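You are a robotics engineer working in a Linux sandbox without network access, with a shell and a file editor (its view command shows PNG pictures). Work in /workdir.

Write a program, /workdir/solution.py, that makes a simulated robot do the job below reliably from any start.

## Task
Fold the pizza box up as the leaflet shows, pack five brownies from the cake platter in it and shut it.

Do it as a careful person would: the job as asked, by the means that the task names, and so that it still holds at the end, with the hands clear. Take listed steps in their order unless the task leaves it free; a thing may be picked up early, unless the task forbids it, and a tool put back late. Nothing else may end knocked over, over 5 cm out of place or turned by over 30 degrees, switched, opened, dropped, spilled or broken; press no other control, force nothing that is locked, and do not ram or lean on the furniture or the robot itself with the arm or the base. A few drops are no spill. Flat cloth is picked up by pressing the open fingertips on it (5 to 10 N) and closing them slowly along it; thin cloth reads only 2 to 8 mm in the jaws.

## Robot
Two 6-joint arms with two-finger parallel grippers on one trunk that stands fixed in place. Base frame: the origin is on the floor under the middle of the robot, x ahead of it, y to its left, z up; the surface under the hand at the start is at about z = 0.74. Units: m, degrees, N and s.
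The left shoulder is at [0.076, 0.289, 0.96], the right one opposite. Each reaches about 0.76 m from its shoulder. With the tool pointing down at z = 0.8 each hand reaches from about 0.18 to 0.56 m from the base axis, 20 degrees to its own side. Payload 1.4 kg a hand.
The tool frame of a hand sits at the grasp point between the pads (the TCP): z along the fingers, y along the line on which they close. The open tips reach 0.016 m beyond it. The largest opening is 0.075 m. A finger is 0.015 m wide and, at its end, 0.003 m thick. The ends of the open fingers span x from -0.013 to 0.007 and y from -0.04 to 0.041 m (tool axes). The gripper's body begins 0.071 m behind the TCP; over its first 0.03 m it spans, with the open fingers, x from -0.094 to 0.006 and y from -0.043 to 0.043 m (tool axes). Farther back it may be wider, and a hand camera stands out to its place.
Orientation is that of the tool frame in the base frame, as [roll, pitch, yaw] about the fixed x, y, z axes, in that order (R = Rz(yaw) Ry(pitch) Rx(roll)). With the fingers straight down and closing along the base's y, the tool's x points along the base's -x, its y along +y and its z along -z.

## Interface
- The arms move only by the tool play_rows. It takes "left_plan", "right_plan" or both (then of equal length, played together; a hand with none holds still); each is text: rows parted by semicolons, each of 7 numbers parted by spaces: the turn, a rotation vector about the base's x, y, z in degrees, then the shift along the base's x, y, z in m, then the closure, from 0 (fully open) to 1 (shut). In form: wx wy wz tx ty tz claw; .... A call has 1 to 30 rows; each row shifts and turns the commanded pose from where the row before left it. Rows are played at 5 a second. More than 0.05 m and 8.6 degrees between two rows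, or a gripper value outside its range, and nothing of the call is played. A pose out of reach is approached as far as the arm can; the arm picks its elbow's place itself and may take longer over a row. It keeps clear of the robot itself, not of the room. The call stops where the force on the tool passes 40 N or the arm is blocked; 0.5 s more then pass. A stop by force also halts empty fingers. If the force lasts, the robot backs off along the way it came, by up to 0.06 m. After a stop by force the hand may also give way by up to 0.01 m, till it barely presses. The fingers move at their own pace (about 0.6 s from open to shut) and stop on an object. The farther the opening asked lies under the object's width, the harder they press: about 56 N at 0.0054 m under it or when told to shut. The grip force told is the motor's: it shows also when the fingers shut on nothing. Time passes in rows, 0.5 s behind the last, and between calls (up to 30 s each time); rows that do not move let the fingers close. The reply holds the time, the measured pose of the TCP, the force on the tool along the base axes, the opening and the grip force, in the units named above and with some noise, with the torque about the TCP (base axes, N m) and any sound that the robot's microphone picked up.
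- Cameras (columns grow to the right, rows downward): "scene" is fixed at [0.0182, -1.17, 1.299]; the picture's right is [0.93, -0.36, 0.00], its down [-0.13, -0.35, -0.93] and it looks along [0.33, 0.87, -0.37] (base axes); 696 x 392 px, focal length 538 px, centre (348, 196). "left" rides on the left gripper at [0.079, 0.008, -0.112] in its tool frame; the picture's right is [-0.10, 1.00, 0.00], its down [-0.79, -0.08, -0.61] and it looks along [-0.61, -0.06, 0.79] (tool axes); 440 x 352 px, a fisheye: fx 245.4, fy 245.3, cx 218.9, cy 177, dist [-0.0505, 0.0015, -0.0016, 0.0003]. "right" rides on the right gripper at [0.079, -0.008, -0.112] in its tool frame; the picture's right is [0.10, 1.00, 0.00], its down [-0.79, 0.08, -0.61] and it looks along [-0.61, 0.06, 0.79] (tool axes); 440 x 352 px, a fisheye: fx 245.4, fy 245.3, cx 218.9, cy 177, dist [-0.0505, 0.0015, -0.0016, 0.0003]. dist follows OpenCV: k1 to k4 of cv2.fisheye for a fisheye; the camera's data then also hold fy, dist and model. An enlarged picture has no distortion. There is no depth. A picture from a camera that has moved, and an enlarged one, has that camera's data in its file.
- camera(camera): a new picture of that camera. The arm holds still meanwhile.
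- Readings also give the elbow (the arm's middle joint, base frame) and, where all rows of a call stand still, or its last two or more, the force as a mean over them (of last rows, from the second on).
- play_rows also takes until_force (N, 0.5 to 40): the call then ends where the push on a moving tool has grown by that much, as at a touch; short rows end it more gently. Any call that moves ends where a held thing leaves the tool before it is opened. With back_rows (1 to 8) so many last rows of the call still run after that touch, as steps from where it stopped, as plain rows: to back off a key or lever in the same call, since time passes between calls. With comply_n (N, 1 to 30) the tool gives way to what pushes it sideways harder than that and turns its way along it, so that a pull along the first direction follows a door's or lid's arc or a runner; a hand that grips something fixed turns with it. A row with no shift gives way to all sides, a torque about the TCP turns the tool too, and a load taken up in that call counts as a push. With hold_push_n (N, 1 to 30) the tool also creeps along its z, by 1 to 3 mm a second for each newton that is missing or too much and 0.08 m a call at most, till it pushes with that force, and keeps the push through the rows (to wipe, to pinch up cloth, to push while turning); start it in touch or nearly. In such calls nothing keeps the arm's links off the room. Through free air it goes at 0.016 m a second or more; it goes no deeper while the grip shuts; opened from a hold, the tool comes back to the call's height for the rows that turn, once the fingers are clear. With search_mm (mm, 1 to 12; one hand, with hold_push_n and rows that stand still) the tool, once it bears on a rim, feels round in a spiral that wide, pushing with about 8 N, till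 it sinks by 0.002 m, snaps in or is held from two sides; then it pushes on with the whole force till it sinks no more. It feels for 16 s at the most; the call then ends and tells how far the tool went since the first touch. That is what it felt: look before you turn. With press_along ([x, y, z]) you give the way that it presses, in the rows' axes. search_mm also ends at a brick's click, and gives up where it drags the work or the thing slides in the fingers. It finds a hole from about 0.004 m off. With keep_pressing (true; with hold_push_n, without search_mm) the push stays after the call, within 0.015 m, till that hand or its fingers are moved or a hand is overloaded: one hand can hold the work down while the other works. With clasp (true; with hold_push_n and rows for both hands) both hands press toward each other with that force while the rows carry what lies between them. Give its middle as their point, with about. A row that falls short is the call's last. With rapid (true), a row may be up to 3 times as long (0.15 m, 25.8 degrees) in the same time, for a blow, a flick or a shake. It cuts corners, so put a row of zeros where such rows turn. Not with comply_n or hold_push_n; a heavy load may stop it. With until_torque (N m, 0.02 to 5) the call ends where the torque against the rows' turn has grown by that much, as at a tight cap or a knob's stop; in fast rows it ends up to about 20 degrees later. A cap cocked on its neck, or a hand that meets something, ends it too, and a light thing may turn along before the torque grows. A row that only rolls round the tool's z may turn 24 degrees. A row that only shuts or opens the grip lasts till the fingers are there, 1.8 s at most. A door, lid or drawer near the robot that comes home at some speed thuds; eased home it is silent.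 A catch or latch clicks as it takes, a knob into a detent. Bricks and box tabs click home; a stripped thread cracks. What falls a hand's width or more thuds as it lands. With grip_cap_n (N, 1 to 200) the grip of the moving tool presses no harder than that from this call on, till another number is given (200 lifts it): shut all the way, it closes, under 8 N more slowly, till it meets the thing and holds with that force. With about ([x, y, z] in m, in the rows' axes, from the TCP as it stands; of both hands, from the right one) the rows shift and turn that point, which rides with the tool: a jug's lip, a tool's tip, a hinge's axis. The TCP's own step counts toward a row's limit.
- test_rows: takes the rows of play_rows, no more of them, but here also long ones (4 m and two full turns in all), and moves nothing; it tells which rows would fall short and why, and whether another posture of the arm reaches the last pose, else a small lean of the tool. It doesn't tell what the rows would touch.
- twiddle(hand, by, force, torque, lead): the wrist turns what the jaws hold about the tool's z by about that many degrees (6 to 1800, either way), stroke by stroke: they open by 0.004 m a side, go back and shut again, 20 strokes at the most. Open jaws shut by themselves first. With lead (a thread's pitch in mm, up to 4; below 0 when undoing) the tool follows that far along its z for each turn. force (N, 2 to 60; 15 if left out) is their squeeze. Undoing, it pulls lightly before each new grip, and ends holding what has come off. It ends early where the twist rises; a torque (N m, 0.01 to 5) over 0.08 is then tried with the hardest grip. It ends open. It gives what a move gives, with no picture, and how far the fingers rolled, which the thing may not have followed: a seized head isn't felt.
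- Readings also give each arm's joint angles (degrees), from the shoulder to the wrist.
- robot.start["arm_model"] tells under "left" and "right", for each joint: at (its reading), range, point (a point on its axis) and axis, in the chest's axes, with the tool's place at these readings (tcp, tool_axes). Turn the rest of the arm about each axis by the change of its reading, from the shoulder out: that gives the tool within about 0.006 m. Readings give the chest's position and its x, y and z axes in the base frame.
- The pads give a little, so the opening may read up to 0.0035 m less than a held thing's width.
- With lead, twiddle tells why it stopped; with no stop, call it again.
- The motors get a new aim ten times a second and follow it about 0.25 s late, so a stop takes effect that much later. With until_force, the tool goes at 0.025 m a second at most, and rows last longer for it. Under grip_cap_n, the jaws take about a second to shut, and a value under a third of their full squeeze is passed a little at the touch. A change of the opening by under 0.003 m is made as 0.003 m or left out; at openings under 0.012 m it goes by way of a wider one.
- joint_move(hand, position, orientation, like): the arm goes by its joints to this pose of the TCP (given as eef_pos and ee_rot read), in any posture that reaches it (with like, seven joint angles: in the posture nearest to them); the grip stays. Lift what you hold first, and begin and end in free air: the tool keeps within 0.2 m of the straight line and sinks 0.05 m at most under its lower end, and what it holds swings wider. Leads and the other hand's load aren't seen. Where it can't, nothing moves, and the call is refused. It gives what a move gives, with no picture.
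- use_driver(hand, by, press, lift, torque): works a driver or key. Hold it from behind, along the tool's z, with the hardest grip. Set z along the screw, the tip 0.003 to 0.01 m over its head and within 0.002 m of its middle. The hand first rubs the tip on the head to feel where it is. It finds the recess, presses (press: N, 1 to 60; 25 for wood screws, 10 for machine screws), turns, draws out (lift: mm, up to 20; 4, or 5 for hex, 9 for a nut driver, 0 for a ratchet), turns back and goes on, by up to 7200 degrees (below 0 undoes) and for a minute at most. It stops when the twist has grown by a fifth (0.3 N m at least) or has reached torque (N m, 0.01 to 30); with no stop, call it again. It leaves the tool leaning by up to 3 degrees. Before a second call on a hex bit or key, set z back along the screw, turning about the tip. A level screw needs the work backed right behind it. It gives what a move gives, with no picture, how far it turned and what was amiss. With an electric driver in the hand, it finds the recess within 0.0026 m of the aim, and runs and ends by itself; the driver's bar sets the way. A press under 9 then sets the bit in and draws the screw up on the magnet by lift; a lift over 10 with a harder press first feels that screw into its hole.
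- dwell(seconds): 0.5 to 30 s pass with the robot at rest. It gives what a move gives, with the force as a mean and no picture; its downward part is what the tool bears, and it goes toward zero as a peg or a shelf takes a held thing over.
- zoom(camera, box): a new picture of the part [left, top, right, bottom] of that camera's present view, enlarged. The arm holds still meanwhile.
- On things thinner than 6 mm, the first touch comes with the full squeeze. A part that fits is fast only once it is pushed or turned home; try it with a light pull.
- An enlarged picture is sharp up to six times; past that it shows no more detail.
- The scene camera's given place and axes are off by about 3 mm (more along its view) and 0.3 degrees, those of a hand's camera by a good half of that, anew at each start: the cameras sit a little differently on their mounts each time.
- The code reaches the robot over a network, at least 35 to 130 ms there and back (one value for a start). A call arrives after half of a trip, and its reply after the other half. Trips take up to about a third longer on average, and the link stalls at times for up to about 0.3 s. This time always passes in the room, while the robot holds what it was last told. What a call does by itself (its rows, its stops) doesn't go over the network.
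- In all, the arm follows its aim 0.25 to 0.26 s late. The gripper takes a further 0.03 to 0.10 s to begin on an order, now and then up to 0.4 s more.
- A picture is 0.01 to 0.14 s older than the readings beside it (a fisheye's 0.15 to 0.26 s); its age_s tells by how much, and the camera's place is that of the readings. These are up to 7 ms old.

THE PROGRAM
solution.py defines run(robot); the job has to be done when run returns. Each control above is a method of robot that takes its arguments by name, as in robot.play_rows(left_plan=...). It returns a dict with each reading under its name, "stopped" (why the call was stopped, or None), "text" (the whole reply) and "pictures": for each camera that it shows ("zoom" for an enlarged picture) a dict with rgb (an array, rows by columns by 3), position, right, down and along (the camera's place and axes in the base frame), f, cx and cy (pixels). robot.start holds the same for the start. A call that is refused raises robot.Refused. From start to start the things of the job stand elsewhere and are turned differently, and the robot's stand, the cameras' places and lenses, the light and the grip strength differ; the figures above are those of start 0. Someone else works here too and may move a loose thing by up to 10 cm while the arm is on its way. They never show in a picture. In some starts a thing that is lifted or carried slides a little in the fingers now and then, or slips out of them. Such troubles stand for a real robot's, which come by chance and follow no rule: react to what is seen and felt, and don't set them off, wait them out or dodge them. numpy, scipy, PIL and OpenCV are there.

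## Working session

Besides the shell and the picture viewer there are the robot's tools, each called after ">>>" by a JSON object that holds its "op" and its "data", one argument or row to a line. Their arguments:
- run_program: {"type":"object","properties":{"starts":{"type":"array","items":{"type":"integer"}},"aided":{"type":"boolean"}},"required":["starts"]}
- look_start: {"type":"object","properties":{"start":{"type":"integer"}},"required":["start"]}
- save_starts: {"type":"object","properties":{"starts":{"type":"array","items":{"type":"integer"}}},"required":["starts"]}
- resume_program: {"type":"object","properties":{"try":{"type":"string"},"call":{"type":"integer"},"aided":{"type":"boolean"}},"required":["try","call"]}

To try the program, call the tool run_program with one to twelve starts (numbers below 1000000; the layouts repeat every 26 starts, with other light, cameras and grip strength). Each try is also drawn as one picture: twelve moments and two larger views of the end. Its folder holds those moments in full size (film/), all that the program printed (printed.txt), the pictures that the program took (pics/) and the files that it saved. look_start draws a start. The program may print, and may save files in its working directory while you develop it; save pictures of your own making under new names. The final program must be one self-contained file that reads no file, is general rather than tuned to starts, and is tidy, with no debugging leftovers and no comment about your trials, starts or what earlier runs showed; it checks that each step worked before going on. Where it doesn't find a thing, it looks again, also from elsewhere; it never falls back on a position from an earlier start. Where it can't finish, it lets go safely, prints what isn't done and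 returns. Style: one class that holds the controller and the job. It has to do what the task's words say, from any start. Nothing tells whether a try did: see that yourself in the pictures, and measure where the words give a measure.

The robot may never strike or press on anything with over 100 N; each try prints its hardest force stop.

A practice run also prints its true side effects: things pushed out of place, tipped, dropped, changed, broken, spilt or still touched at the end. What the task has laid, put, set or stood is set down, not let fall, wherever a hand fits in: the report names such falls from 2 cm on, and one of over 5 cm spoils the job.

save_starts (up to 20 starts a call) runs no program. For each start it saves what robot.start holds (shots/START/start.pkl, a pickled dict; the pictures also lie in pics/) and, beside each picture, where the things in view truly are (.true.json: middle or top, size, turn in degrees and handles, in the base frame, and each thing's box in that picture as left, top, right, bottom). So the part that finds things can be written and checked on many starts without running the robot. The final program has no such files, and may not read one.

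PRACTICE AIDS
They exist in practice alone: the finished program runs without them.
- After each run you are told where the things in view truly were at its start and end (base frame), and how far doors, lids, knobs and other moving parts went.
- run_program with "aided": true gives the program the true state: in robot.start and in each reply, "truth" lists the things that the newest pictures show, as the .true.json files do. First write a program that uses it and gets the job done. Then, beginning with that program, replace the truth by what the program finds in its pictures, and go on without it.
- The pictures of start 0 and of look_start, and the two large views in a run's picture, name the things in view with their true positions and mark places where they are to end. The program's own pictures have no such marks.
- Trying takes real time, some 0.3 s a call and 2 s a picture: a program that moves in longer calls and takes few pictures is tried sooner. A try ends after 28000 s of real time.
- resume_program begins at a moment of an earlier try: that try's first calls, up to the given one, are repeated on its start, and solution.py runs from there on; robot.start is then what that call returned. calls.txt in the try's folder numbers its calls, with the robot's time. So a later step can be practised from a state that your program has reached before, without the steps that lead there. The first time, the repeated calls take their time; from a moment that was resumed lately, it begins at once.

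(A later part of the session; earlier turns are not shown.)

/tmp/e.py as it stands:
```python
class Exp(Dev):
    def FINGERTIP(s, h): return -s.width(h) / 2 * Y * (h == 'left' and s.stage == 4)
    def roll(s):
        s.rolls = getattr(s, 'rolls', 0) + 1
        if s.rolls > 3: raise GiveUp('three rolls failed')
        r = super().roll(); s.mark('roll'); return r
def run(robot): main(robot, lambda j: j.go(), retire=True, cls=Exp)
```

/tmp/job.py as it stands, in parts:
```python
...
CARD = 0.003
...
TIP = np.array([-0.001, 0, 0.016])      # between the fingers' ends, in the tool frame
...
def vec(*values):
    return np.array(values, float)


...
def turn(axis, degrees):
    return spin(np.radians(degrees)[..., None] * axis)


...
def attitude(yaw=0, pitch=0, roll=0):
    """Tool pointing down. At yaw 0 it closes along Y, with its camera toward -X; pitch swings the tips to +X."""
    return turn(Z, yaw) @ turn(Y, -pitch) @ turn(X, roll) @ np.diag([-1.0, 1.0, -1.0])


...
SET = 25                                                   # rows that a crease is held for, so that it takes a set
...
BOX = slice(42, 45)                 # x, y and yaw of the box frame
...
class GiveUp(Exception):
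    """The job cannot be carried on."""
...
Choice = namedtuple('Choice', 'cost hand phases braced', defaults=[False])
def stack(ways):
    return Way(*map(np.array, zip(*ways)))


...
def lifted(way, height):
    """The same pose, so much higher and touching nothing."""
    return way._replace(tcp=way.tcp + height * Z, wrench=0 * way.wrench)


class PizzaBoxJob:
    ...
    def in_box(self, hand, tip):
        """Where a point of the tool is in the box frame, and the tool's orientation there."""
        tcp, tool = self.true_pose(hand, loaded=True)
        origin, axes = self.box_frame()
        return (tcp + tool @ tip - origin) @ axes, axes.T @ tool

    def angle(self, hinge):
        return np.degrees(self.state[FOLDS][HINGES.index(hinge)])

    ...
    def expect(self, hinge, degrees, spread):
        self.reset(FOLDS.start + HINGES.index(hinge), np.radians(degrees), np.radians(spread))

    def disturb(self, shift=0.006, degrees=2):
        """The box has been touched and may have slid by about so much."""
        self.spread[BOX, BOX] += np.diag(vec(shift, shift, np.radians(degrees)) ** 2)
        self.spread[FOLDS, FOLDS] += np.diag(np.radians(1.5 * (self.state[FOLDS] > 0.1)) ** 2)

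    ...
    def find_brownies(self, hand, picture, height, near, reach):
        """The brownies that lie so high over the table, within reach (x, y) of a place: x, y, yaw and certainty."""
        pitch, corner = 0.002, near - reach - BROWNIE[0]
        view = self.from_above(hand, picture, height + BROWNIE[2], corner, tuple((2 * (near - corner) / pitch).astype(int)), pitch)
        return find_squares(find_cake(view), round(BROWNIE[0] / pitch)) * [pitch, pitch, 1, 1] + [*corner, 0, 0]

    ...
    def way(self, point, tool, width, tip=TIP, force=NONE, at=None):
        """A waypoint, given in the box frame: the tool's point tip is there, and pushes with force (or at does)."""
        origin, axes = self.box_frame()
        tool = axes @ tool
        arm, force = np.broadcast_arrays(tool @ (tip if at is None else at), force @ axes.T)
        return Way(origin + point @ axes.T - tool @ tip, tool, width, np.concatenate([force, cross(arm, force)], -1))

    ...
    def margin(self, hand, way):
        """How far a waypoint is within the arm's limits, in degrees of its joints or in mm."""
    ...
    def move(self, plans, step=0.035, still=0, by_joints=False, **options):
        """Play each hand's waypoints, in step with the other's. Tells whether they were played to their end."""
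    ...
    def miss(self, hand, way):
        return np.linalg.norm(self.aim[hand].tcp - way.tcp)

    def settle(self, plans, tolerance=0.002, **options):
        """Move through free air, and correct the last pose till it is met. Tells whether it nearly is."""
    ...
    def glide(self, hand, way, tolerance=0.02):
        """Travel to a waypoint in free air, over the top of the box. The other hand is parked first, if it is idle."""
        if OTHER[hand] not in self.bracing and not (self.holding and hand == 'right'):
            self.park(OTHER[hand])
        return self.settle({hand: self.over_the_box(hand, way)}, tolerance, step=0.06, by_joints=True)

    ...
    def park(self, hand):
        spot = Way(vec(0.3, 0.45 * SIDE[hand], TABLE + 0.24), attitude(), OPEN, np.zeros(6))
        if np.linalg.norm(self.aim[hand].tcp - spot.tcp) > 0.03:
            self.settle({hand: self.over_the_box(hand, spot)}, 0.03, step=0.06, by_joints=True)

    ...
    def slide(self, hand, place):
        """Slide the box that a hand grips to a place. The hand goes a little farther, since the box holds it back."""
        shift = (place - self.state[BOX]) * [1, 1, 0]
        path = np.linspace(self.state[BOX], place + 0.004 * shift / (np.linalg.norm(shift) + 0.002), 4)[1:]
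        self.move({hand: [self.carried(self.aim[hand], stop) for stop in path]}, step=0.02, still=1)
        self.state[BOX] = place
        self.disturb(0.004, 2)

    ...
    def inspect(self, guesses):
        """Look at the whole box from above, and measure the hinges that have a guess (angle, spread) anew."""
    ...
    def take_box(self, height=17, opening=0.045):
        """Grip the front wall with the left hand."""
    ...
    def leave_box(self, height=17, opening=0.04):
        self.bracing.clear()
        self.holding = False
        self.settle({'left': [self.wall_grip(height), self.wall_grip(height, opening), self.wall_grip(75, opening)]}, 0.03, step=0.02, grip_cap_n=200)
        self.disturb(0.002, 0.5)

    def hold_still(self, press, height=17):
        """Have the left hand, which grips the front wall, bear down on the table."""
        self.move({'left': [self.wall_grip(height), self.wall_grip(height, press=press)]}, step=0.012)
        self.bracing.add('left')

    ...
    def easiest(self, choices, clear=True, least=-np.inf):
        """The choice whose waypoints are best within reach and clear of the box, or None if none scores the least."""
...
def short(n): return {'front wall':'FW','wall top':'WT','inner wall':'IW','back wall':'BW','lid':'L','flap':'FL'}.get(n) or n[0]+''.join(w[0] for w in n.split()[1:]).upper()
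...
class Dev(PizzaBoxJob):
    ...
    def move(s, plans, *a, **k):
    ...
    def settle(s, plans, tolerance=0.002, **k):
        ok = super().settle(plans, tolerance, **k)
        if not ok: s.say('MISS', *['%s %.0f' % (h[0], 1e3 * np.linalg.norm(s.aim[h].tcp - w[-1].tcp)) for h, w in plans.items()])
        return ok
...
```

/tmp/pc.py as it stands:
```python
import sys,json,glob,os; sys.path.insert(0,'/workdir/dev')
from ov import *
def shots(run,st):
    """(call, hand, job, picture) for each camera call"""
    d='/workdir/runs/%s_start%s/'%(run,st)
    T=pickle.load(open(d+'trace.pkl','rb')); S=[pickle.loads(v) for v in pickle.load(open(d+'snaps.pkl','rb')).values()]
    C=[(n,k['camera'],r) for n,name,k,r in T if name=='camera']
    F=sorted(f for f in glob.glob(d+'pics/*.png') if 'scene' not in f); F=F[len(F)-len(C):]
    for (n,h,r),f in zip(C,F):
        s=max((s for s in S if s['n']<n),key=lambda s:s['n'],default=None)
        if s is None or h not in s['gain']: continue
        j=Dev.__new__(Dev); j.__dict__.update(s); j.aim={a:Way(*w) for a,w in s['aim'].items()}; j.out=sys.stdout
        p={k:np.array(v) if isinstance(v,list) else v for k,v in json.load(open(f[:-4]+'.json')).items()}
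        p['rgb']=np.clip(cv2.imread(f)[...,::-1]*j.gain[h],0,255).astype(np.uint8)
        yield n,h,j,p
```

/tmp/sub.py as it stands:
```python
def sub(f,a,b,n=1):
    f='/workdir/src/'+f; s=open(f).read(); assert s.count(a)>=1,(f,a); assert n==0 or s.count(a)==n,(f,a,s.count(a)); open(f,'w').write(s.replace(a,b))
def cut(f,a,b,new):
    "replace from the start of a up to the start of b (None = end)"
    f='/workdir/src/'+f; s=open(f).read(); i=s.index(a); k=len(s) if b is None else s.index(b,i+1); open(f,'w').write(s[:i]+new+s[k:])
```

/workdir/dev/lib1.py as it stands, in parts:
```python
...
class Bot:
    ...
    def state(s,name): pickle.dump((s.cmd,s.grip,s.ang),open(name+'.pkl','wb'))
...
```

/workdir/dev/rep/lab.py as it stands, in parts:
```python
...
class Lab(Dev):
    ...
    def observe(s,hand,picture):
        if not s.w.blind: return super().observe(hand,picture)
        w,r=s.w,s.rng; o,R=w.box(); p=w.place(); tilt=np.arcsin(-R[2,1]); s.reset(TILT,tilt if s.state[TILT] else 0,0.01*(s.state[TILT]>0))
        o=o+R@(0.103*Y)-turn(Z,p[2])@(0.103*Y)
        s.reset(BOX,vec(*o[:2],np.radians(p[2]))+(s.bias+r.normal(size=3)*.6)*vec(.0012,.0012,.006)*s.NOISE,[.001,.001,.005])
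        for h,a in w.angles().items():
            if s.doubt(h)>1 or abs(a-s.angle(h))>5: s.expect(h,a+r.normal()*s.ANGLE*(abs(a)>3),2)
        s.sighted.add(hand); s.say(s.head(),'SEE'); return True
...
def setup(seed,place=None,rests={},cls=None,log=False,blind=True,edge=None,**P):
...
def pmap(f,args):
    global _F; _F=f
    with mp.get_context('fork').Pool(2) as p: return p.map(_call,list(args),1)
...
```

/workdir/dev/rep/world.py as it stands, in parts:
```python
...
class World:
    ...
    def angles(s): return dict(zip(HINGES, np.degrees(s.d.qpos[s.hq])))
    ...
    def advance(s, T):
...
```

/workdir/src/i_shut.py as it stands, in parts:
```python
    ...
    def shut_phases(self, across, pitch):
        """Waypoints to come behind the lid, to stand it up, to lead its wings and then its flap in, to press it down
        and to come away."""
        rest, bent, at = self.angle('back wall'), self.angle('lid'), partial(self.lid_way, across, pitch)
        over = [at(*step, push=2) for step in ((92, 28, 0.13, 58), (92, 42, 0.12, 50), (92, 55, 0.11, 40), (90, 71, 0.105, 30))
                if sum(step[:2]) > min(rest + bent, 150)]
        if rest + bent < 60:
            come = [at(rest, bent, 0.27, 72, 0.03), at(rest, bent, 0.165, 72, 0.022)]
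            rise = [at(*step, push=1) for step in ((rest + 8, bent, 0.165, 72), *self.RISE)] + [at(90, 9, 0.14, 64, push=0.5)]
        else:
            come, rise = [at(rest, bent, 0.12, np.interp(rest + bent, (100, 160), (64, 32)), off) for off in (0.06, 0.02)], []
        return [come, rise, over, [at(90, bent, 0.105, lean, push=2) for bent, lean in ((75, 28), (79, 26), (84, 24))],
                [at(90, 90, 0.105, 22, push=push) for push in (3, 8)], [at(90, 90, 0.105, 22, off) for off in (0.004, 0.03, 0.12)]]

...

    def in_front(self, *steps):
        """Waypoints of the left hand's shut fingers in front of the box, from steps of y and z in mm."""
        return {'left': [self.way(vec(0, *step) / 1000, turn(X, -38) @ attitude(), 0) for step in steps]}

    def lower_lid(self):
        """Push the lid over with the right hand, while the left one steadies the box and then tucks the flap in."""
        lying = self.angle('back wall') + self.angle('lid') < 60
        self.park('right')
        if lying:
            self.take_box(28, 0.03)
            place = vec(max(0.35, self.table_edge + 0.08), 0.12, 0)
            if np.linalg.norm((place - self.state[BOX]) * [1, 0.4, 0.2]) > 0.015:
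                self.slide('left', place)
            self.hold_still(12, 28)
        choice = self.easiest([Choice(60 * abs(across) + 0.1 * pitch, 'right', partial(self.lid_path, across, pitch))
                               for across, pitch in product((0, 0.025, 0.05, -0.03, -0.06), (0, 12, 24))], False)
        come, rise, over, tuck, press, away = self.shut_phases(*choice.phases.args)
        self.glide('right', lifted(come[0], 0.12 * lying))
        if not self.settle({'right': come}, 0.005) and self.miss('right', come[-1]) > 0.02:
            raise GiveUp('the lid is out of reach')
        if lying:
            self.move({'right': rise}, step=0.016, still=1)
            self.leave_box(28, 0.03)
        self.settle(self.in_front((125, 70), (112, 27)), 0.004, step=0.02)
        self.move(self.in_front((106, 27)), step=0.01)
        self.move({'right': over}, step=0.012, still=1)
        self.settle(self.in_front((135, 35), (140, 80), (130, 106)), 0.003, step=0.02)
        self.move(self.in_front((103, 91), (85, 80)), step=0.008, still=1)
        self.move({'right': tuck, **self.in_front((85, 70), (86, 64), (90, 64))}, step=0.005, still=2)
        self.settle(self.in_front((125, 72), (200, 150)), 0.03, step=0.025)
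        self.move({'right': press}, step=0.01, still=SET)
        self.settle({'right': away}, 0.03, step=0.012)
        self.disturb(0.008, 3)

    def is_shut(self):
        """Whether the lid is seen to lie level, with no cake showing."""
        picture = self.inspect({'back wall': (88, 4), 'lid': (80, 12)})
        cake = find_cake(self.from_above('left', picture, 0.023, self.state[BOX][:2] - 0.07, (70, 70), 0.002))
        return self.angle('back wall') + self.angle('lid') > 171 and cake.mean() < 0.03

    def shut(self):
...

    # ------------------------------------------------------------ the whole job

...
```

View /tmp/a.png

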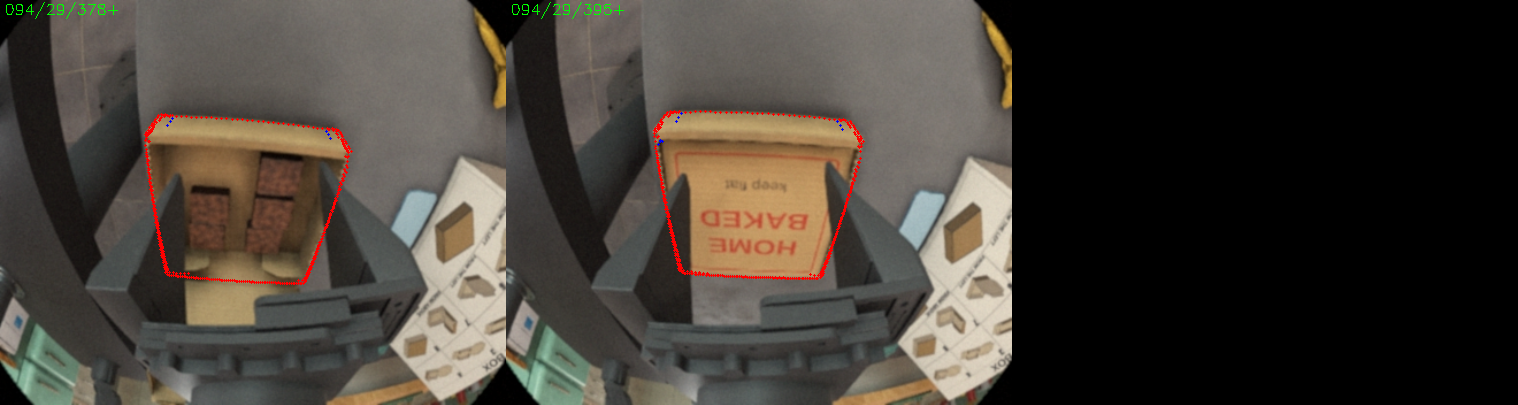

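```bash
cd /workdir; cat /tmp/l6.py; cat src/d_job.py; sed -n '/def inspect/,/^$/p' src/e_two.py
```

```text
exec(open('/workdir/dev/rep/lab.py').read())
def f(seed):
    j=setup(seed,(.37,0,0),dict(fS=(92,91),nS=(92,91),fFE=(85,90),nFE=(85,90),fBE=(85,85),nBE=(85,85),FW=(90,90),WT=(90,90),IW=(90,90)),log='/tmp/rep/l%d.txt'%seed)
    j.stage=5; t=time.time()
    try: j.go()
    except GiveUp as e: return 'GIVEUP %s'%e
    except Exception: return traceback.format_exc()[-600:]
    return ' '.join('%s%.0f'%(short(n),a) for n,a in j.w.angles().items())+' t%.0f real%.0f'%(j.w.t,time.time()-t)
def g(seed):
    j=setup(seed,(.37,0,0),dict(fS=(92,91),nS=(92,91),fFE=(85,90),nFE=(85,90),fBE=(85,85),nBE=(85,85),FW=(90,90),WT=(90,90),IW=(90,90)),log='/tmp/rep/l%d.txt'%seed,blind=False)
    j.stage=5; t=time.time()
    try: j.go()
    except GiveUp as e: return 'GIVEUP %s'%e
    except Exception: return traceback.format_exc()[-600:]
    return ' '.join('%s%.0f'%(short(n),a) for n,a in j.w.angles().items())+' t%.0f real%.0f'%(j.w.t,time.time()-t)
for r in pmap(g,(1,4)): print(r)

    # ------------------------------------------------------------ laying the box ready for a step

    def survey(self):
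        """Find the blank and the platter, and calibrate both arms on the blank from several sides."""
        first = self.search('right', self.snap('right'))
        self.reset(BOX, first, vec(0.03, 0.03, 0.1))
        for hand in HANDS:
            self.park(OTHER[hand])
            middle = SIDE[hand] * (self.state[BOX][1] - 0.09)
            for x, y, *pose in ((0.28, 0.05, 0.22, 0, -6), (0.33, 0.17, 0.16, -80, 0), (0.36, 0.05, 0.1, 35, 5)):
                self.overhead(hand, x, np.clip(middle + y, 0.03, 0.35), *pose)
                if hand not in self.sighted:
                    self.balance(hand, self.snap(hand))
                picture = self.look(hand)
                self.learn_fingertips(hand, picture)
                self.note_brownies(hand, picture)
        if len(self.loose) < 3:
            self.seek_brownies()
        if not self.loose:
            raise GiveUp('no brownies are to be seen')
        self.platter_edge = np.median([brownie[0] for brownie in self.loose]) - 0.036
        self.table_edge = self.platter_edge - WORK_DEPTH

    def rim(self):
        """Points on the edges of all panels, in the box frame."""
        turns, shifts = fold_blank(self.state[FOLDS])
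        return apply(turns[RIM_PANEL], RIM_POINT) + shifts[RIM_PANEL]

    def obstacles(self):
        return self.rim()[self.rim()[:, 2] > 0.008][::2]

    def room(self, places):
        """How many mm the box would have to spare at these places, toward the platter and the table's edge."""
        rim, (x, _, yaw) = self.rim()[::2], places.T
        far = (np.outer(np.cos(yaw), rim[:, 0]) - np.outer(np.sin(yaw), rim[:, 1]) - 0.008 * (rim[:, 2] > 0.012)).max(1)
        return 1000 * np.minimum(self.platter_edge - far - x + 0.004, x + np.minimum(0.1 * np.sin(yaw), 0) - self.table_edge - 0.035)

    def over_table(self, way):
        """How many mm the fingers keep off the platter and, where they are down on the table, off its edge."""
        x, _, z = np.moveaxis(way.tcp + TIP[2] * way.tool[..., 2] - TABLE * Z, -1, 0)
        half = (np.asarray(way.width) / 2 + 0.005) * np.abs(way.tool[..., 0, 1])
        return 1000 * np.minimum(self.platter_edge - x - half + 0.5 * np.maximum(z - 0.03, 0), x - half - self.table_edge - 0.012 + (z > 0.008))

    def reach(self, hand, ways, places):
        """The least margin of a hand's waypoints, were the box at each of the places."""
        there = self.carried(stack(ways), places[:, None])
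        return np.minimum(self.margin(hand, there), self.over_table(there)).min(1)

    def bench(self):
        """The place of the box (x, y, yaw) where both arms reach all of it."""
        return vec(min(0.376, self.platter_edge - 0.134), 0, 0)

    def places(self, turning=True):
        """Where the box is and where else it might stand, with the effort of getting it there."""
        here = self.state[BOX]
        places = np.array([here, *product(self.bench()[0] + np.arange(-0.096, 0.15, 0.012), np.arange(-0.1, 0.21, 0.05),
                                          np.radians(range(-21, 22, 7)) if turning else here[2:])])
        places = places[(self.room(places) > -6) | np.all(places == here, 1)]
        effort = np.abs(places - here) @ [15, 10, 2] + np.any(places != here, 1) + np.interp(self.room(places), (-30, 0, 12), (17, 2.4, 0))
        return places, effort + np.abs(places - self.bench()) @ [70, 45, 25]

    def plan(self, choices, places=None, effort=0):
        """The best of the choices, where the box is or else at one of the places: its score, itself and the place."""
        places, best = self.state[None, BOX].copy() if places is None else places, (-np.inf,)
        for choice in sorted(choices, key=lambda choice: choice.cost):
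            if 12 - choice.cost - np.min(effort) > best[0]:
                phases = choice.phases()
                margin = self.reach(choice.hand, phases[0][:1] + [way for phase in phases for way in phase[::-5]], places)
                if choice.braced:
                    margin = np.minimum(margin, self.reach(OTHER[choice.hand], [self.brace_way(OTHER[choice.hand])], places))
                scores = np.minimum(np.minimum(margin, 12), 3 * margin) - choice.cost - effort
                best = max(best, (scores.max(), choice, places[scores.argmax()]), key=lambda entry: entry[0])
        return best

    def arrange(self, choices):
        """Pick one of the choices, move the box to where that is in reach, and bring the hands to their posts."""
        if not choices[0].braced:
            self.let_go()
        for attempt in range(5):
            score, choice, place = self.plan(choices)
            if score < -4 - 3 * attempt or self.room(place[None])[0] < -10 - 15 * attempt:
                self.let_go()
                self.make_way(choices)
                continue
            self.glide(choice.hand, choice.phases()[0][0])
            self.look(choice.hand)
            if np.linalg.norm((self.state[BOX] - place) * [1, 1, 0.2]) > 0.025:
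                self.let_go()
            elif not choice.braced or self.bracing or self.brace(OTHER[choice.hand]):
                return choice
        raise GiveUp('the box cannot be brought to where it can be worked on')

    def make_way(self, choices):
        """Move the box to where one of the choices is in reach: by a side that is up, or else with a finger on it."""
        handles = [side for side in SIDES if self.angle(side) > 40]
        target = self.plan(choices, *self.places(bool(handles)))[2]
        movers = ([choice for side in handles for choice in self.side_choices(self.grip_phases, side)] if handles else
                  [Choice(0.1 * pitch + 20 * np.hypot(*spot), hand, partial(self.drag_phases, vec(*spot, CARD), turn(X, -SIDE[hand] * pitch) @ attitude(pitch=pitch)))
                   for hand, spot, pitch in product(HANDS, product((0, -0.05, 0.05), (0, -0.06, 0.06)), (0, 12, 24))])
        mover = self.plan([choice._replace(cost=choice.cost + self.strain(choice.hand, choice.phases()[1][-1], target[None])[0])
                           for choice in movers])[1]
        self.glide(mover.hand, mover.phases()[0][0])
        self.look(mover.hand)
        if not handles:
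            self.drag(mover, target)
        elif self.grip_side(mover):
            self.take_along(mover.hand, choices)
            self.release(mover.hand)
        self.look(mover.hand)

    def strain(self, hand, way, places):
        """A cost for the places that a hand can barely follow the box to."""
        return 2 * np.maximum(6 - self.reach(hand, [way], places), 0)

    def take_along(self, hand, choices):
        """Slide the box that a hand grips to the best place for one of the choices, and tell which that is."""
        places, effort = self.places()
        _, choice, place = self.plan(choices, places, effort + self.strain(hand, self.aim[hand], places))
        if np.any(place != self.state[BOX]):
            self.slide(hand, place)
        return choice

    def slide(self, hand, place):
        """Slide the box that a hand grips to a place. The hand goes a little farther, since the box holds it back."""
        shift = (place - self.state[BOX]) * [1, 1, 0]
        path = np.linspace(self.state[BOX], place + 0.004 * shift / (np.linalg.norm(shift) + 0.002), 4)[1:]
        self.move({hand: [self.carried(self.aim[hand], stop) for stop in path]}, step=0.02, still=1)
        self.state[BOX] = place
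        self.disturb(0.004, 2)

    def release(self, hand):
        """Open the jaws a little and lift them off the standing panel that they grip."""
        way = self.aim[hand]._replace(width=0.03, wrench=np.zeros(6))
        self.settle({hand: [way, way._replace(tcp=way.tcp - 0.04 * way.tool[:, 2]), lifted(way, 0.085)]}, 0.03)
        self.disturb(0.002, 1)

    def drag_phases(self, spot, tool):
        """Waypoints to come over a spot of the box's floor, and to press on it with the shut fingers."""
        at = partial(self.way, tool=tool, width=0)
        return [[at(spot + up * Z) for up in (0.1, 0.02)],
                [at(spot + up * Z) for up in (0.012, 0.006, 0)] + [at(spot, force=-press * Z) for press in (3, 6, 10)]]

    def drag(self, choice, place):
        """Slide the flat blank to a place with a finger on it."""
        hand, (above, down) = choice.hand, choice.phases()
        self.settle({hand: above}, 0.01)
        self.move({hand: down})
        start, shift = self.true_pose(hand, loaded=True)[0], np.r_[(place - self.state[BOX])[:2], 0]
        pull = 5.5 * shift / (np.linalg.norm(shift) + 0.002) - 10 * Z
        pulling = down[-1]._replace(wrench=np.r_[pull, cross(down[-1].tool @ TIP, pull)])
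        self.move({hand: [pulling, pulling._replace(tcp=pulling.tcp + 1.08 * shift)]}, step=0.014, still=2)
        end = pulling._replace(tcp=self.true_pose(hand, loaded=True)[0], wrench=0.5 * down[-1].wrench)
        self.settle({hand: [end, lifted(end, 0.006), lifted(end, 0.11)._replace(width=OPEN)]}, 0.03)
        self.state[BOX][:2] += (end.tcp - start)[:2]
        self.disturb(0.008, 4)

    def brace_way(self, hand):
        return self.way(vec(-0.015, 0.078 * SIDE[hand], CARD), attitude(roll=-18 * SIDE[hand]), 0, force=-20 * Z)

    def brace(self, hand):
        """Hold the box's floor down with a hand's shut fingers. Tells whether they got there."""
        way = self.brace_way(hand)
        if self.settle({hand: self.over_the_box(hand, lifted(way, 0.02))}, 0.008, step=0.06, by_joints=True):
            self.move({hand: [lifted(way, height) for height in (0.012, 0.006, 0)]
                       + [way._replace(wrench=share * way.wrench) for share in (0.15, 0.35, 0.65, 1)]})
            self.bracing.add(hand)
            self.disturb(0.002, 0.5)
            if self.reading[hand + '_contact_force'][2] < 10:
                self.let_go()
            self.observe(OTHER[hand], self.snap(OTHER[hand]))
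        return hand in self.bracing

    def let_go(self):
        """Lift the hand that holds the box down, if one does."""
        for hand in self.bracing:
            way = self.aim[hand]._replace(tcp=self.true_pose(hand, loaded=True)[0])
            self.settle({hand: [self.aim[hand]._replace(wrench=0.4 * way.wrench), lifted(way, 0.006), lifted(way, 0.1)]}, 0.03)
            self.disturb(0.002, 0.5)
        self.bracing.clear()
    def inspect(self, guesses):
        """Look at the whole box from above, and measure the hinges that have a guess (angle, spread) anew."""
        self.let_go()
        self.glide('left', self.way(vec(0, 0.13, 0.15), attitude(-80), OPEN))
        for hinge, guess in guesses.items():
            self.expect(hinge, *guess)
        picture = self.look('left')
        for hinge in guesses:
            if self.doubt(hinge) > 5:
                self.expect(hinge, self.angle(hinge), 4.5)
        return picture
```

```bash
cd /workdir; cp -r src /tmp/src_28; cat > /tmp/p1.py <<'EOF'
exec(open('/tmp/sub.py').read())
cut('i_shut.py','    def in_front(','    # ------------------------------------------------------------ the whole job','''    def in_front(self, *steps):
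        """Waypoints of the left hand's shut fingers in front of the box, from steps of y and z in mm and their lean."""
        return {'left': [self.way(vec(0, y, z) / 1000, turn(X, -lean) @ attitude(), 0) for y, z, lean in steps]}

    def lower_lid(self):
        """Push the lid over with the right hand, while the left one steadies the box and then tucks the flap in."""
        lying = self.angle('back wall') + self.angle('lid') < 60
        self.park('right')
        if lying:
            self.take_box(28, 0.03)
            place = vec(max(0.35, self.table_edge + 0.08), 0.12, 0)
            if np.linalg.norm((place - self.state[BOX]) * [1, 0.4, 0.2]) > 0.015:
                self.slide('left', place)
            self.hold_still(12, 28)
        choice = self.easiest([Choice(60 * abs(across) + 0.1 * pitch, 'right', partial(self.lid_path, across, pitch))
                               for across, pitch in product((0, 0.025, 0.05, -0.03, -0.06), (0, 12, 24))], False)
        come, rise, over, tuck, press, away = self.shut_phases(*choice.phases.args)
        self.glide('right', lifted(come[0], 0.12 * lying))
        if not self.settle({'right': come}, 0.005) and self.miss('right', come[-1]) > 0.02:
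            raise GiveUp('the lid is out of reach')
        if lying:
            self.move({'right': rise}, step=0.016, still=1)
            self.leave_box(28, 0.03)
        self.settle(self.in_front((125, 70, 38), (112, 27, 38)), 0.004, step=0.02)
        self.move(self.in_front((106, 27, 38)), step=0.01)
        self.move({'right': over}, step=0.012, still=1)
        self.move(self.in_front((135, 35, 38), (140, 80, 45)), step=0.02)
        for depth in (79, 73, 67):
            self.settle(self.in_front((130, 106, 55)), 0.003, step=0.02)
            self.move(self.in_front((103, 91, 55), (85, 80, 55), (depth, 78, 55)), step=0.008, still=1)
            self.move({'right': tuck, **self.in_front((depth, 70, 55), (depth + 2, 65, 55), (90, 64, 55))}, step=0.005, still=2)
            self.move(self.in_front((130, 76, 55)), step=0.025)
            self.move({'right': press[:1]}, step=0.01, still=2)
            if self.in_box('right', TIP)[0][2] < 0.066:
                self.move({'right': press}, step=0.01, still=SET)
                break
            self.move({'right': over[-1:]}, step=0.01, still=2)
        self.settle({'right': away, **self.in_front((200, 150, 30))}, 0.03, step=0.012)
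        self.disturb(0.008, 3)

    def is_shut(self):
        """Whether the lid is seen to lie level, with no brownie showing."""
        picture = self.inspect({'back wall': (88, 4), 'lid': (80, 12)})
        showing = self.find_brownies('left', picture, CARD, self.state[BOX][:2], vec(0.07, 0.07))
        return self.angle('back wall') + self.angle('lid') > 171 and not np.any(showing[:, 3] > 0.6)

    def shut(self):
        for _ in range(3):
            self.lower_lid()
            self.park('right')
            if self.is_shut():
                return
            self.expect('back wall', 62, 4)
            self.expect('lid', 50, 4)
        raise GiveUp('the lid does not stay shut')

''')
EOF
python3 /tmp/p1.py; dev/mk.sh /tmp/e.py
cat > /tmp/q.py <<'EOF'
from pc import *
for n,h,j,p in shots('094',29):
    if n in (378,395) or n>400:
        j.observe(h,p) if 0 else None
        print(n,j.find_brownies(h,p,CARD,j.state[BOX][:2],vec(.07,.07))[:,3].round(2).tolist())
        J=j
for x in (0.33,0.35,0.38,0.41):
  for y in (0.06,0.12,0.16):
    J.state[BOX]=x,y,0
    print(x,y,J.margin('left',stack(J.in_front((125,70,38),(106,27,38),(140,80,45),(130,106,55),(79,78,55),(67,70,55),(90,64,55),(130,76,55),(200,150,30))['left'])).round())
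EOF
cd /tmp; python3 q.py; cat /workdir/dev/rep/lab.py | head -60
```

```text
378 [0.88, 0.79, 0.78, 0.77, 0.77]
395 [0.51, 0.49, 0.45]
412 [0.52, 0.51, 0.46]
0.33 0.06 [50. 50. 44. 35. 34. 34. 34. 35. 27.]
0.33 0.12 [45. 50. 37. 28. 35. 35. 35. 33. 20.]
0.33 0.16 [38. 50. 29. 19. 36. 36. 35. 24. 16.]
0.35 0.06 [50. 50. 44. 35. 34. 34. 34. 35. 26.]
0.35 0.12 [43. 50. 36. 26. 35. 34. 35. 32. 19.]
0.35 0.16 [37. 48. 28. 17. 34. 36. 34. 22. 15.]
0.38 0.06 [49. 50. 44. 34. 34. 34. 34. 34. 24.]
0.38 0.12 [40. 50. 33. 24. 35. 34. 35. 29. 17.]
0.38 0.16 [34. 44. 25. 15. 31. 36. 31. 20. 12.]
0.41 0.06 [45. 50. 40. 34. 34. 34. 34. 34. 21.]
0.41 0.12 [37. 47. 29. 21. 35. 34. 35. 26. 14.]
0.41 0.16 [30. 40. 22. 12. 28. 32. 27. 16.  9.]
# stage experiments in the replica, with an oracle in place of the pictures
import sys,os,time,io; os.environ['OMP_NUM_THREADS']=os.environ['OPENBLAS_NUM_THREADS']='1'
sys.path[:0]=['/workdir/dev/rep','/tmp']
import world, job, multiprocessing as mp
from job import *
cv2.setNumThreads(1); os.makedirs('/tmp/rep/x',exist_ok=True); os.chdir('/tmp/rep/x')
class Lab(Dev):
    NOISE=1.0; ANGLE=2.0
    def keep(s): pass
    def learn_fingertips(s,*a): pass
    def snap(s,hand): s.reading={**s.reading,**s.robot.camera(camera=hand)}; return s.reading['pictures'][hand]
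    def observe(s,hand,picture):
        if not s.w.blind: return super().observe(hand,picture)
        w,r=s.w,s.rng; o,R=w.box(); p=w.place(); tilt=np.arcsin(-R[2,1]); s.reset(TILT,tilt if s.state[TILT] else 0,0.01*(s.state[TILT]>0))
        o=o+R@(0.103*Y)-turn(Z,p[2])@(0.103*Y)
        s.reset(BOX,vec(*o[:2],np.radians(p[2]))+(s.bias+r.normal(size=3)*.6)*vec(.0012,.0012,.006)*s.NOISE,[.001,.001,.005])
        for h,a in w.angles().items():
            if s.doubt(h)>1 or abs(a-s.angle(h))>5: s.expect(h,a+r.normal()*s.ANGLE*(abs(a)>3),2)
        s.sighted.add(hand); s.say(s.head(),'SEE'); return True
    def jump(s,hand,way):
        q=s.motor_angles(hand,way)[0]; s.w.put_hand(hand,*forward(s.root[hand],q)[:2],way.width); s.w.advance(.1); s.reading=s.w.reply(); s.rebase(hand,way.width,True)
    def shot(s,text=''):
        if s.views is None: return
        im=np.concatenate([s.w.view(**v) for v in s.views],0); a=s.w.angles()
        for k,t in enumerate(('%.1f %s'%(s.w.t,text),' '.join('%s%.0f'%(n,s.A(n)) for n in s.show))): cv2.putText(im,t,(2,11+12*k),0,.38,(255,255,0),1)
        s.frames.append(im)
    def film(s,every,views,show):
        s.views,s.show=views,show; s.next=0
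        def hook(w):
            if every and w.t>=s.next: s.next=w.t+every; s.shot()
        s.w.hook=hook
    def save(s,cols=5,name='/tmp/a.png',pick=slice(None)):
        F=s.frames[pick]; F=F+[0*F[0]]*(-len(F)%cols); cv2.imwrite(name,np.concatenate([np.concatenate(F[i:i+cols],1) for i in range(0,len(F),cols)],0)[...,::-1])
    def A(s,*names): a=s.w.angles(); return vec(*[a[n] for n in HINGES if short(n) in names]) if len(names)>1 else [a[n] for n in HINGES if short(n)==names[0]][0]
    def peak(s,name):
        i=[short(n) for n in HINGES].index(name); v=np.degrees(s.w.peak[i]); s.w.peak[i]=-9; return v
def setup(seed,place=None,rests={},cls=None,log=False,blind=True,edge=None,**P):
    w=world.World(seed,blind=blind,**P); rests={[n for n in HINGES if short(n)==k][0]:v for k,v in rests.items()}
    if edge is not None:
        dx=edge-(w.m.geom('platter').pos[0]-.035)
        for g in ('table','platter'): w.m.geom(g).pos[0]+=dx
        for i in range(5): w.d.qpos[w.m.jnt_qposadr[w.m.body('b%d'%i).jntadr[0]]]+=dx
        w.m.bvh_aabb[w.m.body_bvhadr[0]:][:w.m.body_bvhnum[0],3]+=abs(dx)
    j=(cls or Lab)(w); j.w=w; j.rng=r=np.random.default_rng(seed+77); j.bias=r.normal(size=3); j.frames=[]; j.views=None
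    j.out=sys.stdout if log is True else open(log or '/dev/null','w')
    for h in HANDS:
        j.reset(ARM[h],w.err[h]+np.r_[np.zeros(12),r.normal(size=3)*.001*j.NOISE,np.zeros(6)],ARM_SPREAD*.1); j.jump(h,Way(vec(.3,.45*SIDE[h],.98),attitude(),OPEN,np.zeros(6)))
    if place is not None or rests: w.set_box(w.place() if place is None else vec(*place),rests); w.advance(.6)
    j.platter_edge=w.m.geom('platter').pos[0]-.036; j.table_edge=j.platter_edge-.35
    j.loose=[vec(*w.d.body('b%d'%i).xpos[:2],0,.9) for i in range(5)]
    b=w.blind; w.blind=True; j.observe('left',None); j.observe('right',None); w.blind=b; w.peak[:]=0; j.reading=w.reply(); return j
def _call(a):
    try: return _F(*a) if isinstance(a,tuple) else _F(a)
    except GiveUp as e: return 'GIVEUP %s'%e
def pmap(f,args):
    global _F; _F=f
    with mp.get_context('fork').Pool(2) as p: return p.map(_call,list(args),1)
def tips(j,h):
    p,R=j.w.tool(h); o,B=j.w.box(); w=j.w.d.qpos[j.w.fq[h]]
    return [((p+R@vec(-.001,k*(w[i]+.001),.016)-o)@B*1e3) for i,k in enumerate((1,-1))]
```

```bash
cd /workdir; python3 - <<'EOF'
exec(open('/tmp/sub.py').read())
sub('i_shut.py','and not np.any(showing[:, 3] > 0.6)','and np.sum(showing[:, 3] > 0.65) < 2')
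sub('i_shut.py','with no brownie showing','with the brownies hidden')
EOF
dev/mk.sh /tmp/e.py; cat > /tmp/l8.py <<'EOF'
exec(open('/workdir/dev/rep/lab.py').read())
class L(Lab):
    def leave_box(s,*a):
        super().leave_box(*a); s.state[BOX][1]+=s.dy; 
    def in_front(s,*st):
        w=super().in_front(*st); return {'left':[x._replace(tcp=x.tcp+s.dz*Z) for x in w['left']]}
def f(seed,dy,dz):
    j=setup(seed,(.35,.12,0),dict(fS=(92,91),nS=(92,91),fFE=(85,90),nFE=(85,90),fBE=(95,95),nBE=(95,95),FW=(90,90),WT=(90,90),IW=(90,90),BW=(25,25),fW=(93,93),nW=(93,93),FL=(78,78)),cls=L,log='/tmp/rep/s%d_%d_%d.txt'%(seed,dy,dz))
    w=j.w; j.dy=dy/1e3; j.dz=dz/1e3
    for i in range(5):
        a=w.m.jnt_qposadr[w.m.body('b%d'%i).jntadr[0]]; w.d.qpos[a:a+7]=.35+j.SLOTS[i][0],.12+j.SLOTS[i][2],.7535,1,0,0,0
    w.advance(.3); t=time.time()
    try: j.lower_lid(); j.park('right'); w.advance(3)
    except Exception: return traceback.format_exc()[-600:]
    return '%d %d %d '%(seed,dy,dz)+' '.join('%s%.0f'%(short(n),a) for n,a in j.w.angles().items() if short(n) in ('BW','L','FL','fW','nW'))+' t%.0f real%.0f'%(j.w.t,time.time()-t)+str((w.place()*[1e3,1e3,1]).round())
for r in pmap(f,[(1,0,0),(4,0,0),(1,7,0),(4,-7,0),(1,-7,5),(4,7,-5),(1,14,0),(4,-7,-5)]): print(r)
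EOF
time python3 /tmp/l8.py; tail -12 /tmp/rep/s1_7_0.txt
```

```text
1 0 0 BW89 L90 FL89 fW93 nW93 t58 real5[351. 116.  -0.]
4 0 0 BW89 L91 FL89 fW93 nW93 t58 real6[351. 120.   0.]
1 7 0 BW89 L91 FL89 fW93 nW93 t58 real5[351. 120.   0.]
4 -7 0 BW89 L91 FL89 fW93 nW93 t57 real5[351. 117.  -0.]
1 -7 5 BW90 L90 FL89 fW93 nW93 t60 real6[351. 107.  -1.]
4 7 -5 BW84 L59 FL77 fW93 nW93 t57 real5[350. 121.   0.]
1 14 0 BW89 L90 FL89 fW93 nW93 t70 real6[351. 121.   0.]
4 -7 -5 BW89 L91 FL89 fW93 nW93 t58 real5[351. 117.  -0.]
#12 t26 lower_lid:1833 IW=91 |l 2,112,28 w0.0 g42 F1,-1,1 
#13 t27 lower_lid:1834 L=11 |l 1,106,28 w0.0 g42 F1,1,3 
#14 t30 lower_lid:1835 BW=91 L=71 |r 2,-3,94 w0.0 g42 F0,2,2 
#15 t32 lower_lid:1836  |l -1,140,78 w0.0 g42 F-0,-0,-0 
#16 t33 lower_lid:1838  |l -2,129,106 w0.0 g42 F-2,1,1 
#17 t36 lower_lid:1839 BW=87 L=76 FL=100 |l -0,82,78 w0.0 g42 F1,0,1 
#18 t38 lower_lid:1840 B351,120,0.3 IW=92 BW=89 L=87 FL=92 |r 1,-3,66 w0.0 g42 F-0,-1,2 |l 1,91,67 w0.0 g42 F0,1,2 
#19 t39 lower_lid:1841  |l 2,131,79 w0.0 g42 F-1,-1,1 
#20 t41 lower_lid:1842 L=92 FL=87 |r 1,-1,57 w0.0 g42 F0,2,5 
#21 t47 lower_lid:1844  |r 1,-2,53 w0.0 g42 F1,0,7 
#22 t52 lower_lid:1847 L=91 FL=89 |r 0,-1,180 w0.0 g42 F1,1,3 |l 2,201,153 w0.0 g42 F0,0,1 
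#23 t55 park:845  |r -47,-578,224 w75.0 g0 F0,-0,1 
real	0m23.658s
user	0m44.642s
sys	0m0.183s
```

```bash
tail -12 /tmp/rep/s4_7_-5.txt; tail -18 /tmp/rep/s1_14_0.txt
```

```text
#11 t25 lower_lid:1833 IW=91 L=10 |l 0,115,21 w0.0 g42 F0,1,-0 
#12 t26 lower_lid:1834  |l -3,106,21 w0.0 g42 F-2,1,-0 
#13 t29 lower_lid:1835 BW=91 L=67 |r -0,-2,96 w0.0 g42 F-2,1,3 
#14 t31 lower_lid:1836  |l -1,140,73 w0.0 g42 F-0,-1,0 
#15 t32 lower_lid:1838  |l -3,129,100 w0.0 g42 F-2,-1,0 
#16 t35 lower_lid:1839 BW=89 L=70 FL=83 |l -1,82,70 w0.0 g42 F-2,0,-2 
#17 t37 lower_lid:1840 B350,121,0.1 BW=91 L=72 FL=74 |r 1,-0,84 w0.0 g42 F-0,-2,5 |l -0,92,58 w0.0 g42 F-0,-0,1 
#18 t38 lower_lid:1841 L=82 FL=70 |l -0,132,70 w0.0 g42 F1,2,-2 
#19 t40 lower_lid:1842 L=83 FL=63 |r 0,1,63 w0.0 g42 F-1,1,1 
#20 t46 lower_lid:1844 L=85 FL=54 |r -0,1,61 w0.0 g42 F-1,1,9 
#21 t51 lower_lid:1847 BW=85 L=62 FL=74 |r -0,-2,175 w0.0 g42 F1,1,-0 |l 0,199,146 w0.0 g42 F-1,1,-0 
#22 t54 park:845 L=60 FL=76 |r -48,-578,225 w75.0 g0 F1,2,-0 
#12 t26 lower_lid:1833 IW=91 |l 3,113,28 w0.0 g42 F1,-1,1 
#13 t27 lower_lid:1834 L=11 |l 0,105,27 w0.0 g42 F1,1,3 
#14 t30 lower_lid:1835 BW=91 L=71 |r 2,-10,94 w0.0 g42 F0,2,2 
#15 t32 lower_lid:1836  |l -0,140,80 w0.0 g42 F-0,-0,-0 
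#16 t33 lower_lid:1838  |l -2,128,106 w0.0 g42 F-2,1,1 
#17 t36 lower_lid:1839 BW=87 L=75 FL=90 |l 0,80,78 w0.0 g42 F1,0,1 
#18 t38 lower_lid:1840 BW=89 L=78 FL=89 |r 2,-10,81 w0.0 g42 F-0,-2,5 |l 0,89,66 w0.0 g42 F0,1,2 
#19 t39 lower_lid:1841  |l 1,130,77 w0.0 g42 F-1,-1,1 
#20 t41 lower_lid:1842 WT=90 BW=91 L=76 FL=91 |r 2,-6,83 w0.0 g42 F-0,-1,13 
#21 t43 lower_lid:1846 WT=89 BW=88 FL=84 |r 1,-19,87 w0.0 g42 F0,-1,1 
#22 t44 lower_lid:1838 FL=83 |l -1,131,107 w0.0 g42 F0,0,1 
#23 t47 lower_lid:1839 FL=99 |l -1,76,78 w0.0 g42 F-1,0,-1 
#24 t50 lower_lid:1840 IW=92 BW=89 L=87 FL=92 |r 1,-12,65 w0.0 g42 F-1,1,2 |l -0,90,64 w0.0 g42 F-2,3,-2 
#25 t51 lower_lid:1841  |l 1,131,76 w0.0 g42 F2,-2,-1 
#26 t52 lower_lid:1842 L=92 FL=87 |r 0,-12,55 w0.0 g42 F-1,-0,2 
#27 t59 lower_lid:1844  |r 0,-11,54 w0.0 g42 F-1,2,8 
#28 t64 lower_lid:1847 L=90 FL=89 |r 2,-9,179 w0.0 g42 F1,2,1 |l 1,201,152 w0.0 g42 F0,2,-1 
#29 t67 park:845  |r -48,-584,224 w75.0 g0 F-0,2,0 
```

```bash
cd /workdir; python3 - <<'EOF'
exec(open('/tmp/sub.py').read())
sub('i_shut.py','''            self.settle(self.in_front((130, 106, 55)), 0.003, step=0.02)
            self.move(self.in_front((103, 91, 55), (85, 80, 55), (depth, 78, 55)), step=0.008, still=1)
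            self.move({'right': tuck, **self.in_front((depth, 70, 55), (depth + 2, 65, 55), (90, 64, 55))}, step=0.005, still=2)
''','''            self.settle(self.in_front((130, 112 + higher, 55)), 0.003, step=0.02)
            self.move(self.in_front((103, 98 + higher, 55), (depth, 86 + higher, 55)), step=0.008, still=1)
            self.move({'right': tuck, **self.in_front((depth, 76, 55), (depth + 2, 68, 55), (90, 64, 55))}, step=0.005, still=2)
''')
sub('i_shut.py','(90, 71, 0.105, 30))','(90, 71.5, 0.105, 30))')
sub('i_shut.py','def lower_lid(self):','def lower_lid(self, higher):')
sub('i_shut.py','''while the left one steadies the box and then tucks the flap in."""''','''while the left one steadies the box and then tucks the flap in,
        so many mm higher than usual. If the flap lands on the front wall, it is pushed in deeper."""''')
sub('i_shut.py','''        for _ in range(3):
            self.lower_lid()''','''        for higher in (0, 6, -6, 0):
            self.lower_lid(higher)''')
EOF
dev/mk.sh /tmp/e.py; sed -i 's/j.lower_lid()/j.lower_lid(0)/; s/^for r in pmap.*/for r in pmap(f,[(s,dy,dz) for s in (1,4) for dy in (-7,7) for dz in (-7,0,7)]): print(r)/' /tmp/l8.py; time python3 /tmp/l8.py
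```

```text
1 -7 -7 BW90 L90 FL89 fW93 nW93 t58 real5[352. 107.  -1.]
1 -7 0 BW90 L90 FL89 fW93 nW93 t58 real5[352. 106.  -1.]
1 -7 7 BW83 L57 FL80 fW93 nW93 t78 real8[354.  95.  -1.]
1 7 -7 BW89 L91 FL89 fW93 nW93 t58 real5[351. 120.   0.]
1 7 0 BW89 L91 FL89 fW93 nW93 t58 real5[351. 119.   0.]
1 7 7 BW83 L57 FL80 fW93 nW93 t77 real8[352. 108.  -1.]
4 -7 -7 BW90 L90 FL90 fW93 nW93 t57 real6[352. 108.  -0.]
4 -7 0 BW89 L91 FL89 fW93 nW93 t58 real5[351. 113.  -0.]
4 -7 7 BW83 L55 FL79 fW93 nW93 t78 real8[352.  94.  -0.]
4 7 -7 BW89 L91 FL89 fW93 nW93 t58 real5[350. 120.   0.]
4 7 0 BW89 L91 FL89 fW93 nW93 t71 real5[351. 115.  -0.]
4 7 7 BW82 L54 FL80 fW93 nW93 t79 real6[351. 109.  -0.]
real	0m37.840s
user	1m11.927s
sys	0m0.159s
```

```bash
cd /workdir; sed -i 's/^for r in pmap.*/for r in pmap(f,[(s,dy,dz) for s in (1,4) for dy in (-7,7) for dz in (-15,-11,3)]): print(r)/' /tmp/l8.py; time python3 /tmp/l8.py; grep -A3 "^#15" /tmp/rep/s1_-7_7.txt /tmp/rep/s4_7_-11.txt
```

```text
1 -7 -15 BW89 L90 FL89 fW93 nW93 t60 real5[352. 111.  -1.]
1 -7 -11 BW89 L90 FL89 fW93 nW93 t58 real5[352. 109.  -1.]
1 -7 3 BW83 L58 FL80 fW93 nW93 t77 real7[354.  95.  -1.]
1 7 -15 BW89 L91 FL89 fW93 nW93 t60 real5[351. 122.   0.]
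1 7 -11 BW89 L91 FL89 fW93 nW93 t58 real5[351. 121.   0.]
1 7 3 BW89 L91 FL89 fW93 nW93 t58 real5[351. 119.   0.]
4 -7 -15 BW89 L91 FL89 fW93 nW93 t57 real5[351. 121.  -0.]
4 -7 -11 BW89 L90 FL89 fW93 nW93 t58 real5[351. 110.  -0.]
4 -7 3 BW90 L90 FL89 fW93 nW93 t57 real5[351. 106.  -0.]
4 7 -15 BW89 L91 FL89 fW93 nW93 t70 real6[352. 123.  -0.]
4 7 -11 BW89 L90 FL89 fW93 nW93 t70 real6[351. 118.  -0.]
4 7 3 BW89 L91 FL89 fW93 nW93 t71 real6[351. 114.  -0.]
/tmp/rep/s1_-7_7.txt:#15 t32 lower_lid:1836 B351,118,0.1 L=72 |r 2,10,92 w0.0 g42 F-1,2,-0 
/tmp/rep/s1_-7_7.txt-#16 t33 lower_lid:1837 WT=88 |l -0,140,83 w0.0 g42 F-2,1,1 
/tmp/rep/s1_-7_7.txt-#17 t34 lower_lid:1839  |l 2,129,119 w0.0 g42 F1,-1,1 
/tmp/rep/s1_-7_7.txt-#18 t37 lower_lid:1840 B351,108,-0.5 BW=87 L=78 FL=91 fBE=93 nBE=93 |l -1,85,90 w0.0 g42 F-1,3,2 
--
/tmp/rep/s4_7_-11.txt:#15 t32 lower_lid:1839  |l -3,129,100 w0.0 g42 F-2,-1,0 
/tmp/rep/s4_7_-11.txt-#16 t35 lower_lid:1840 BW=87 L=72 FL=95 |l -1,83,73 w0.0 g42 F-2,1,-2 
/tmp/rep/s4_7_-11.txt-#17 t37 lower_lid:1841 BW=88 L=76 |r 1,-2,81 w0.0 g42 F0,-3,4 |l -0,85,57 w0.0 g42 F-0,-2,2 
/tmp/rep/s4_7_-11.txt-#18 t38 lower_lid:1842 B350,122,0.2 WT=90 IW=89 L=79 FL=88 |l 0,132,66 w0.0 g42 F1,2,-2 
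real	0m35.701s
user	1m7.281s
sys	0m0.148s
```

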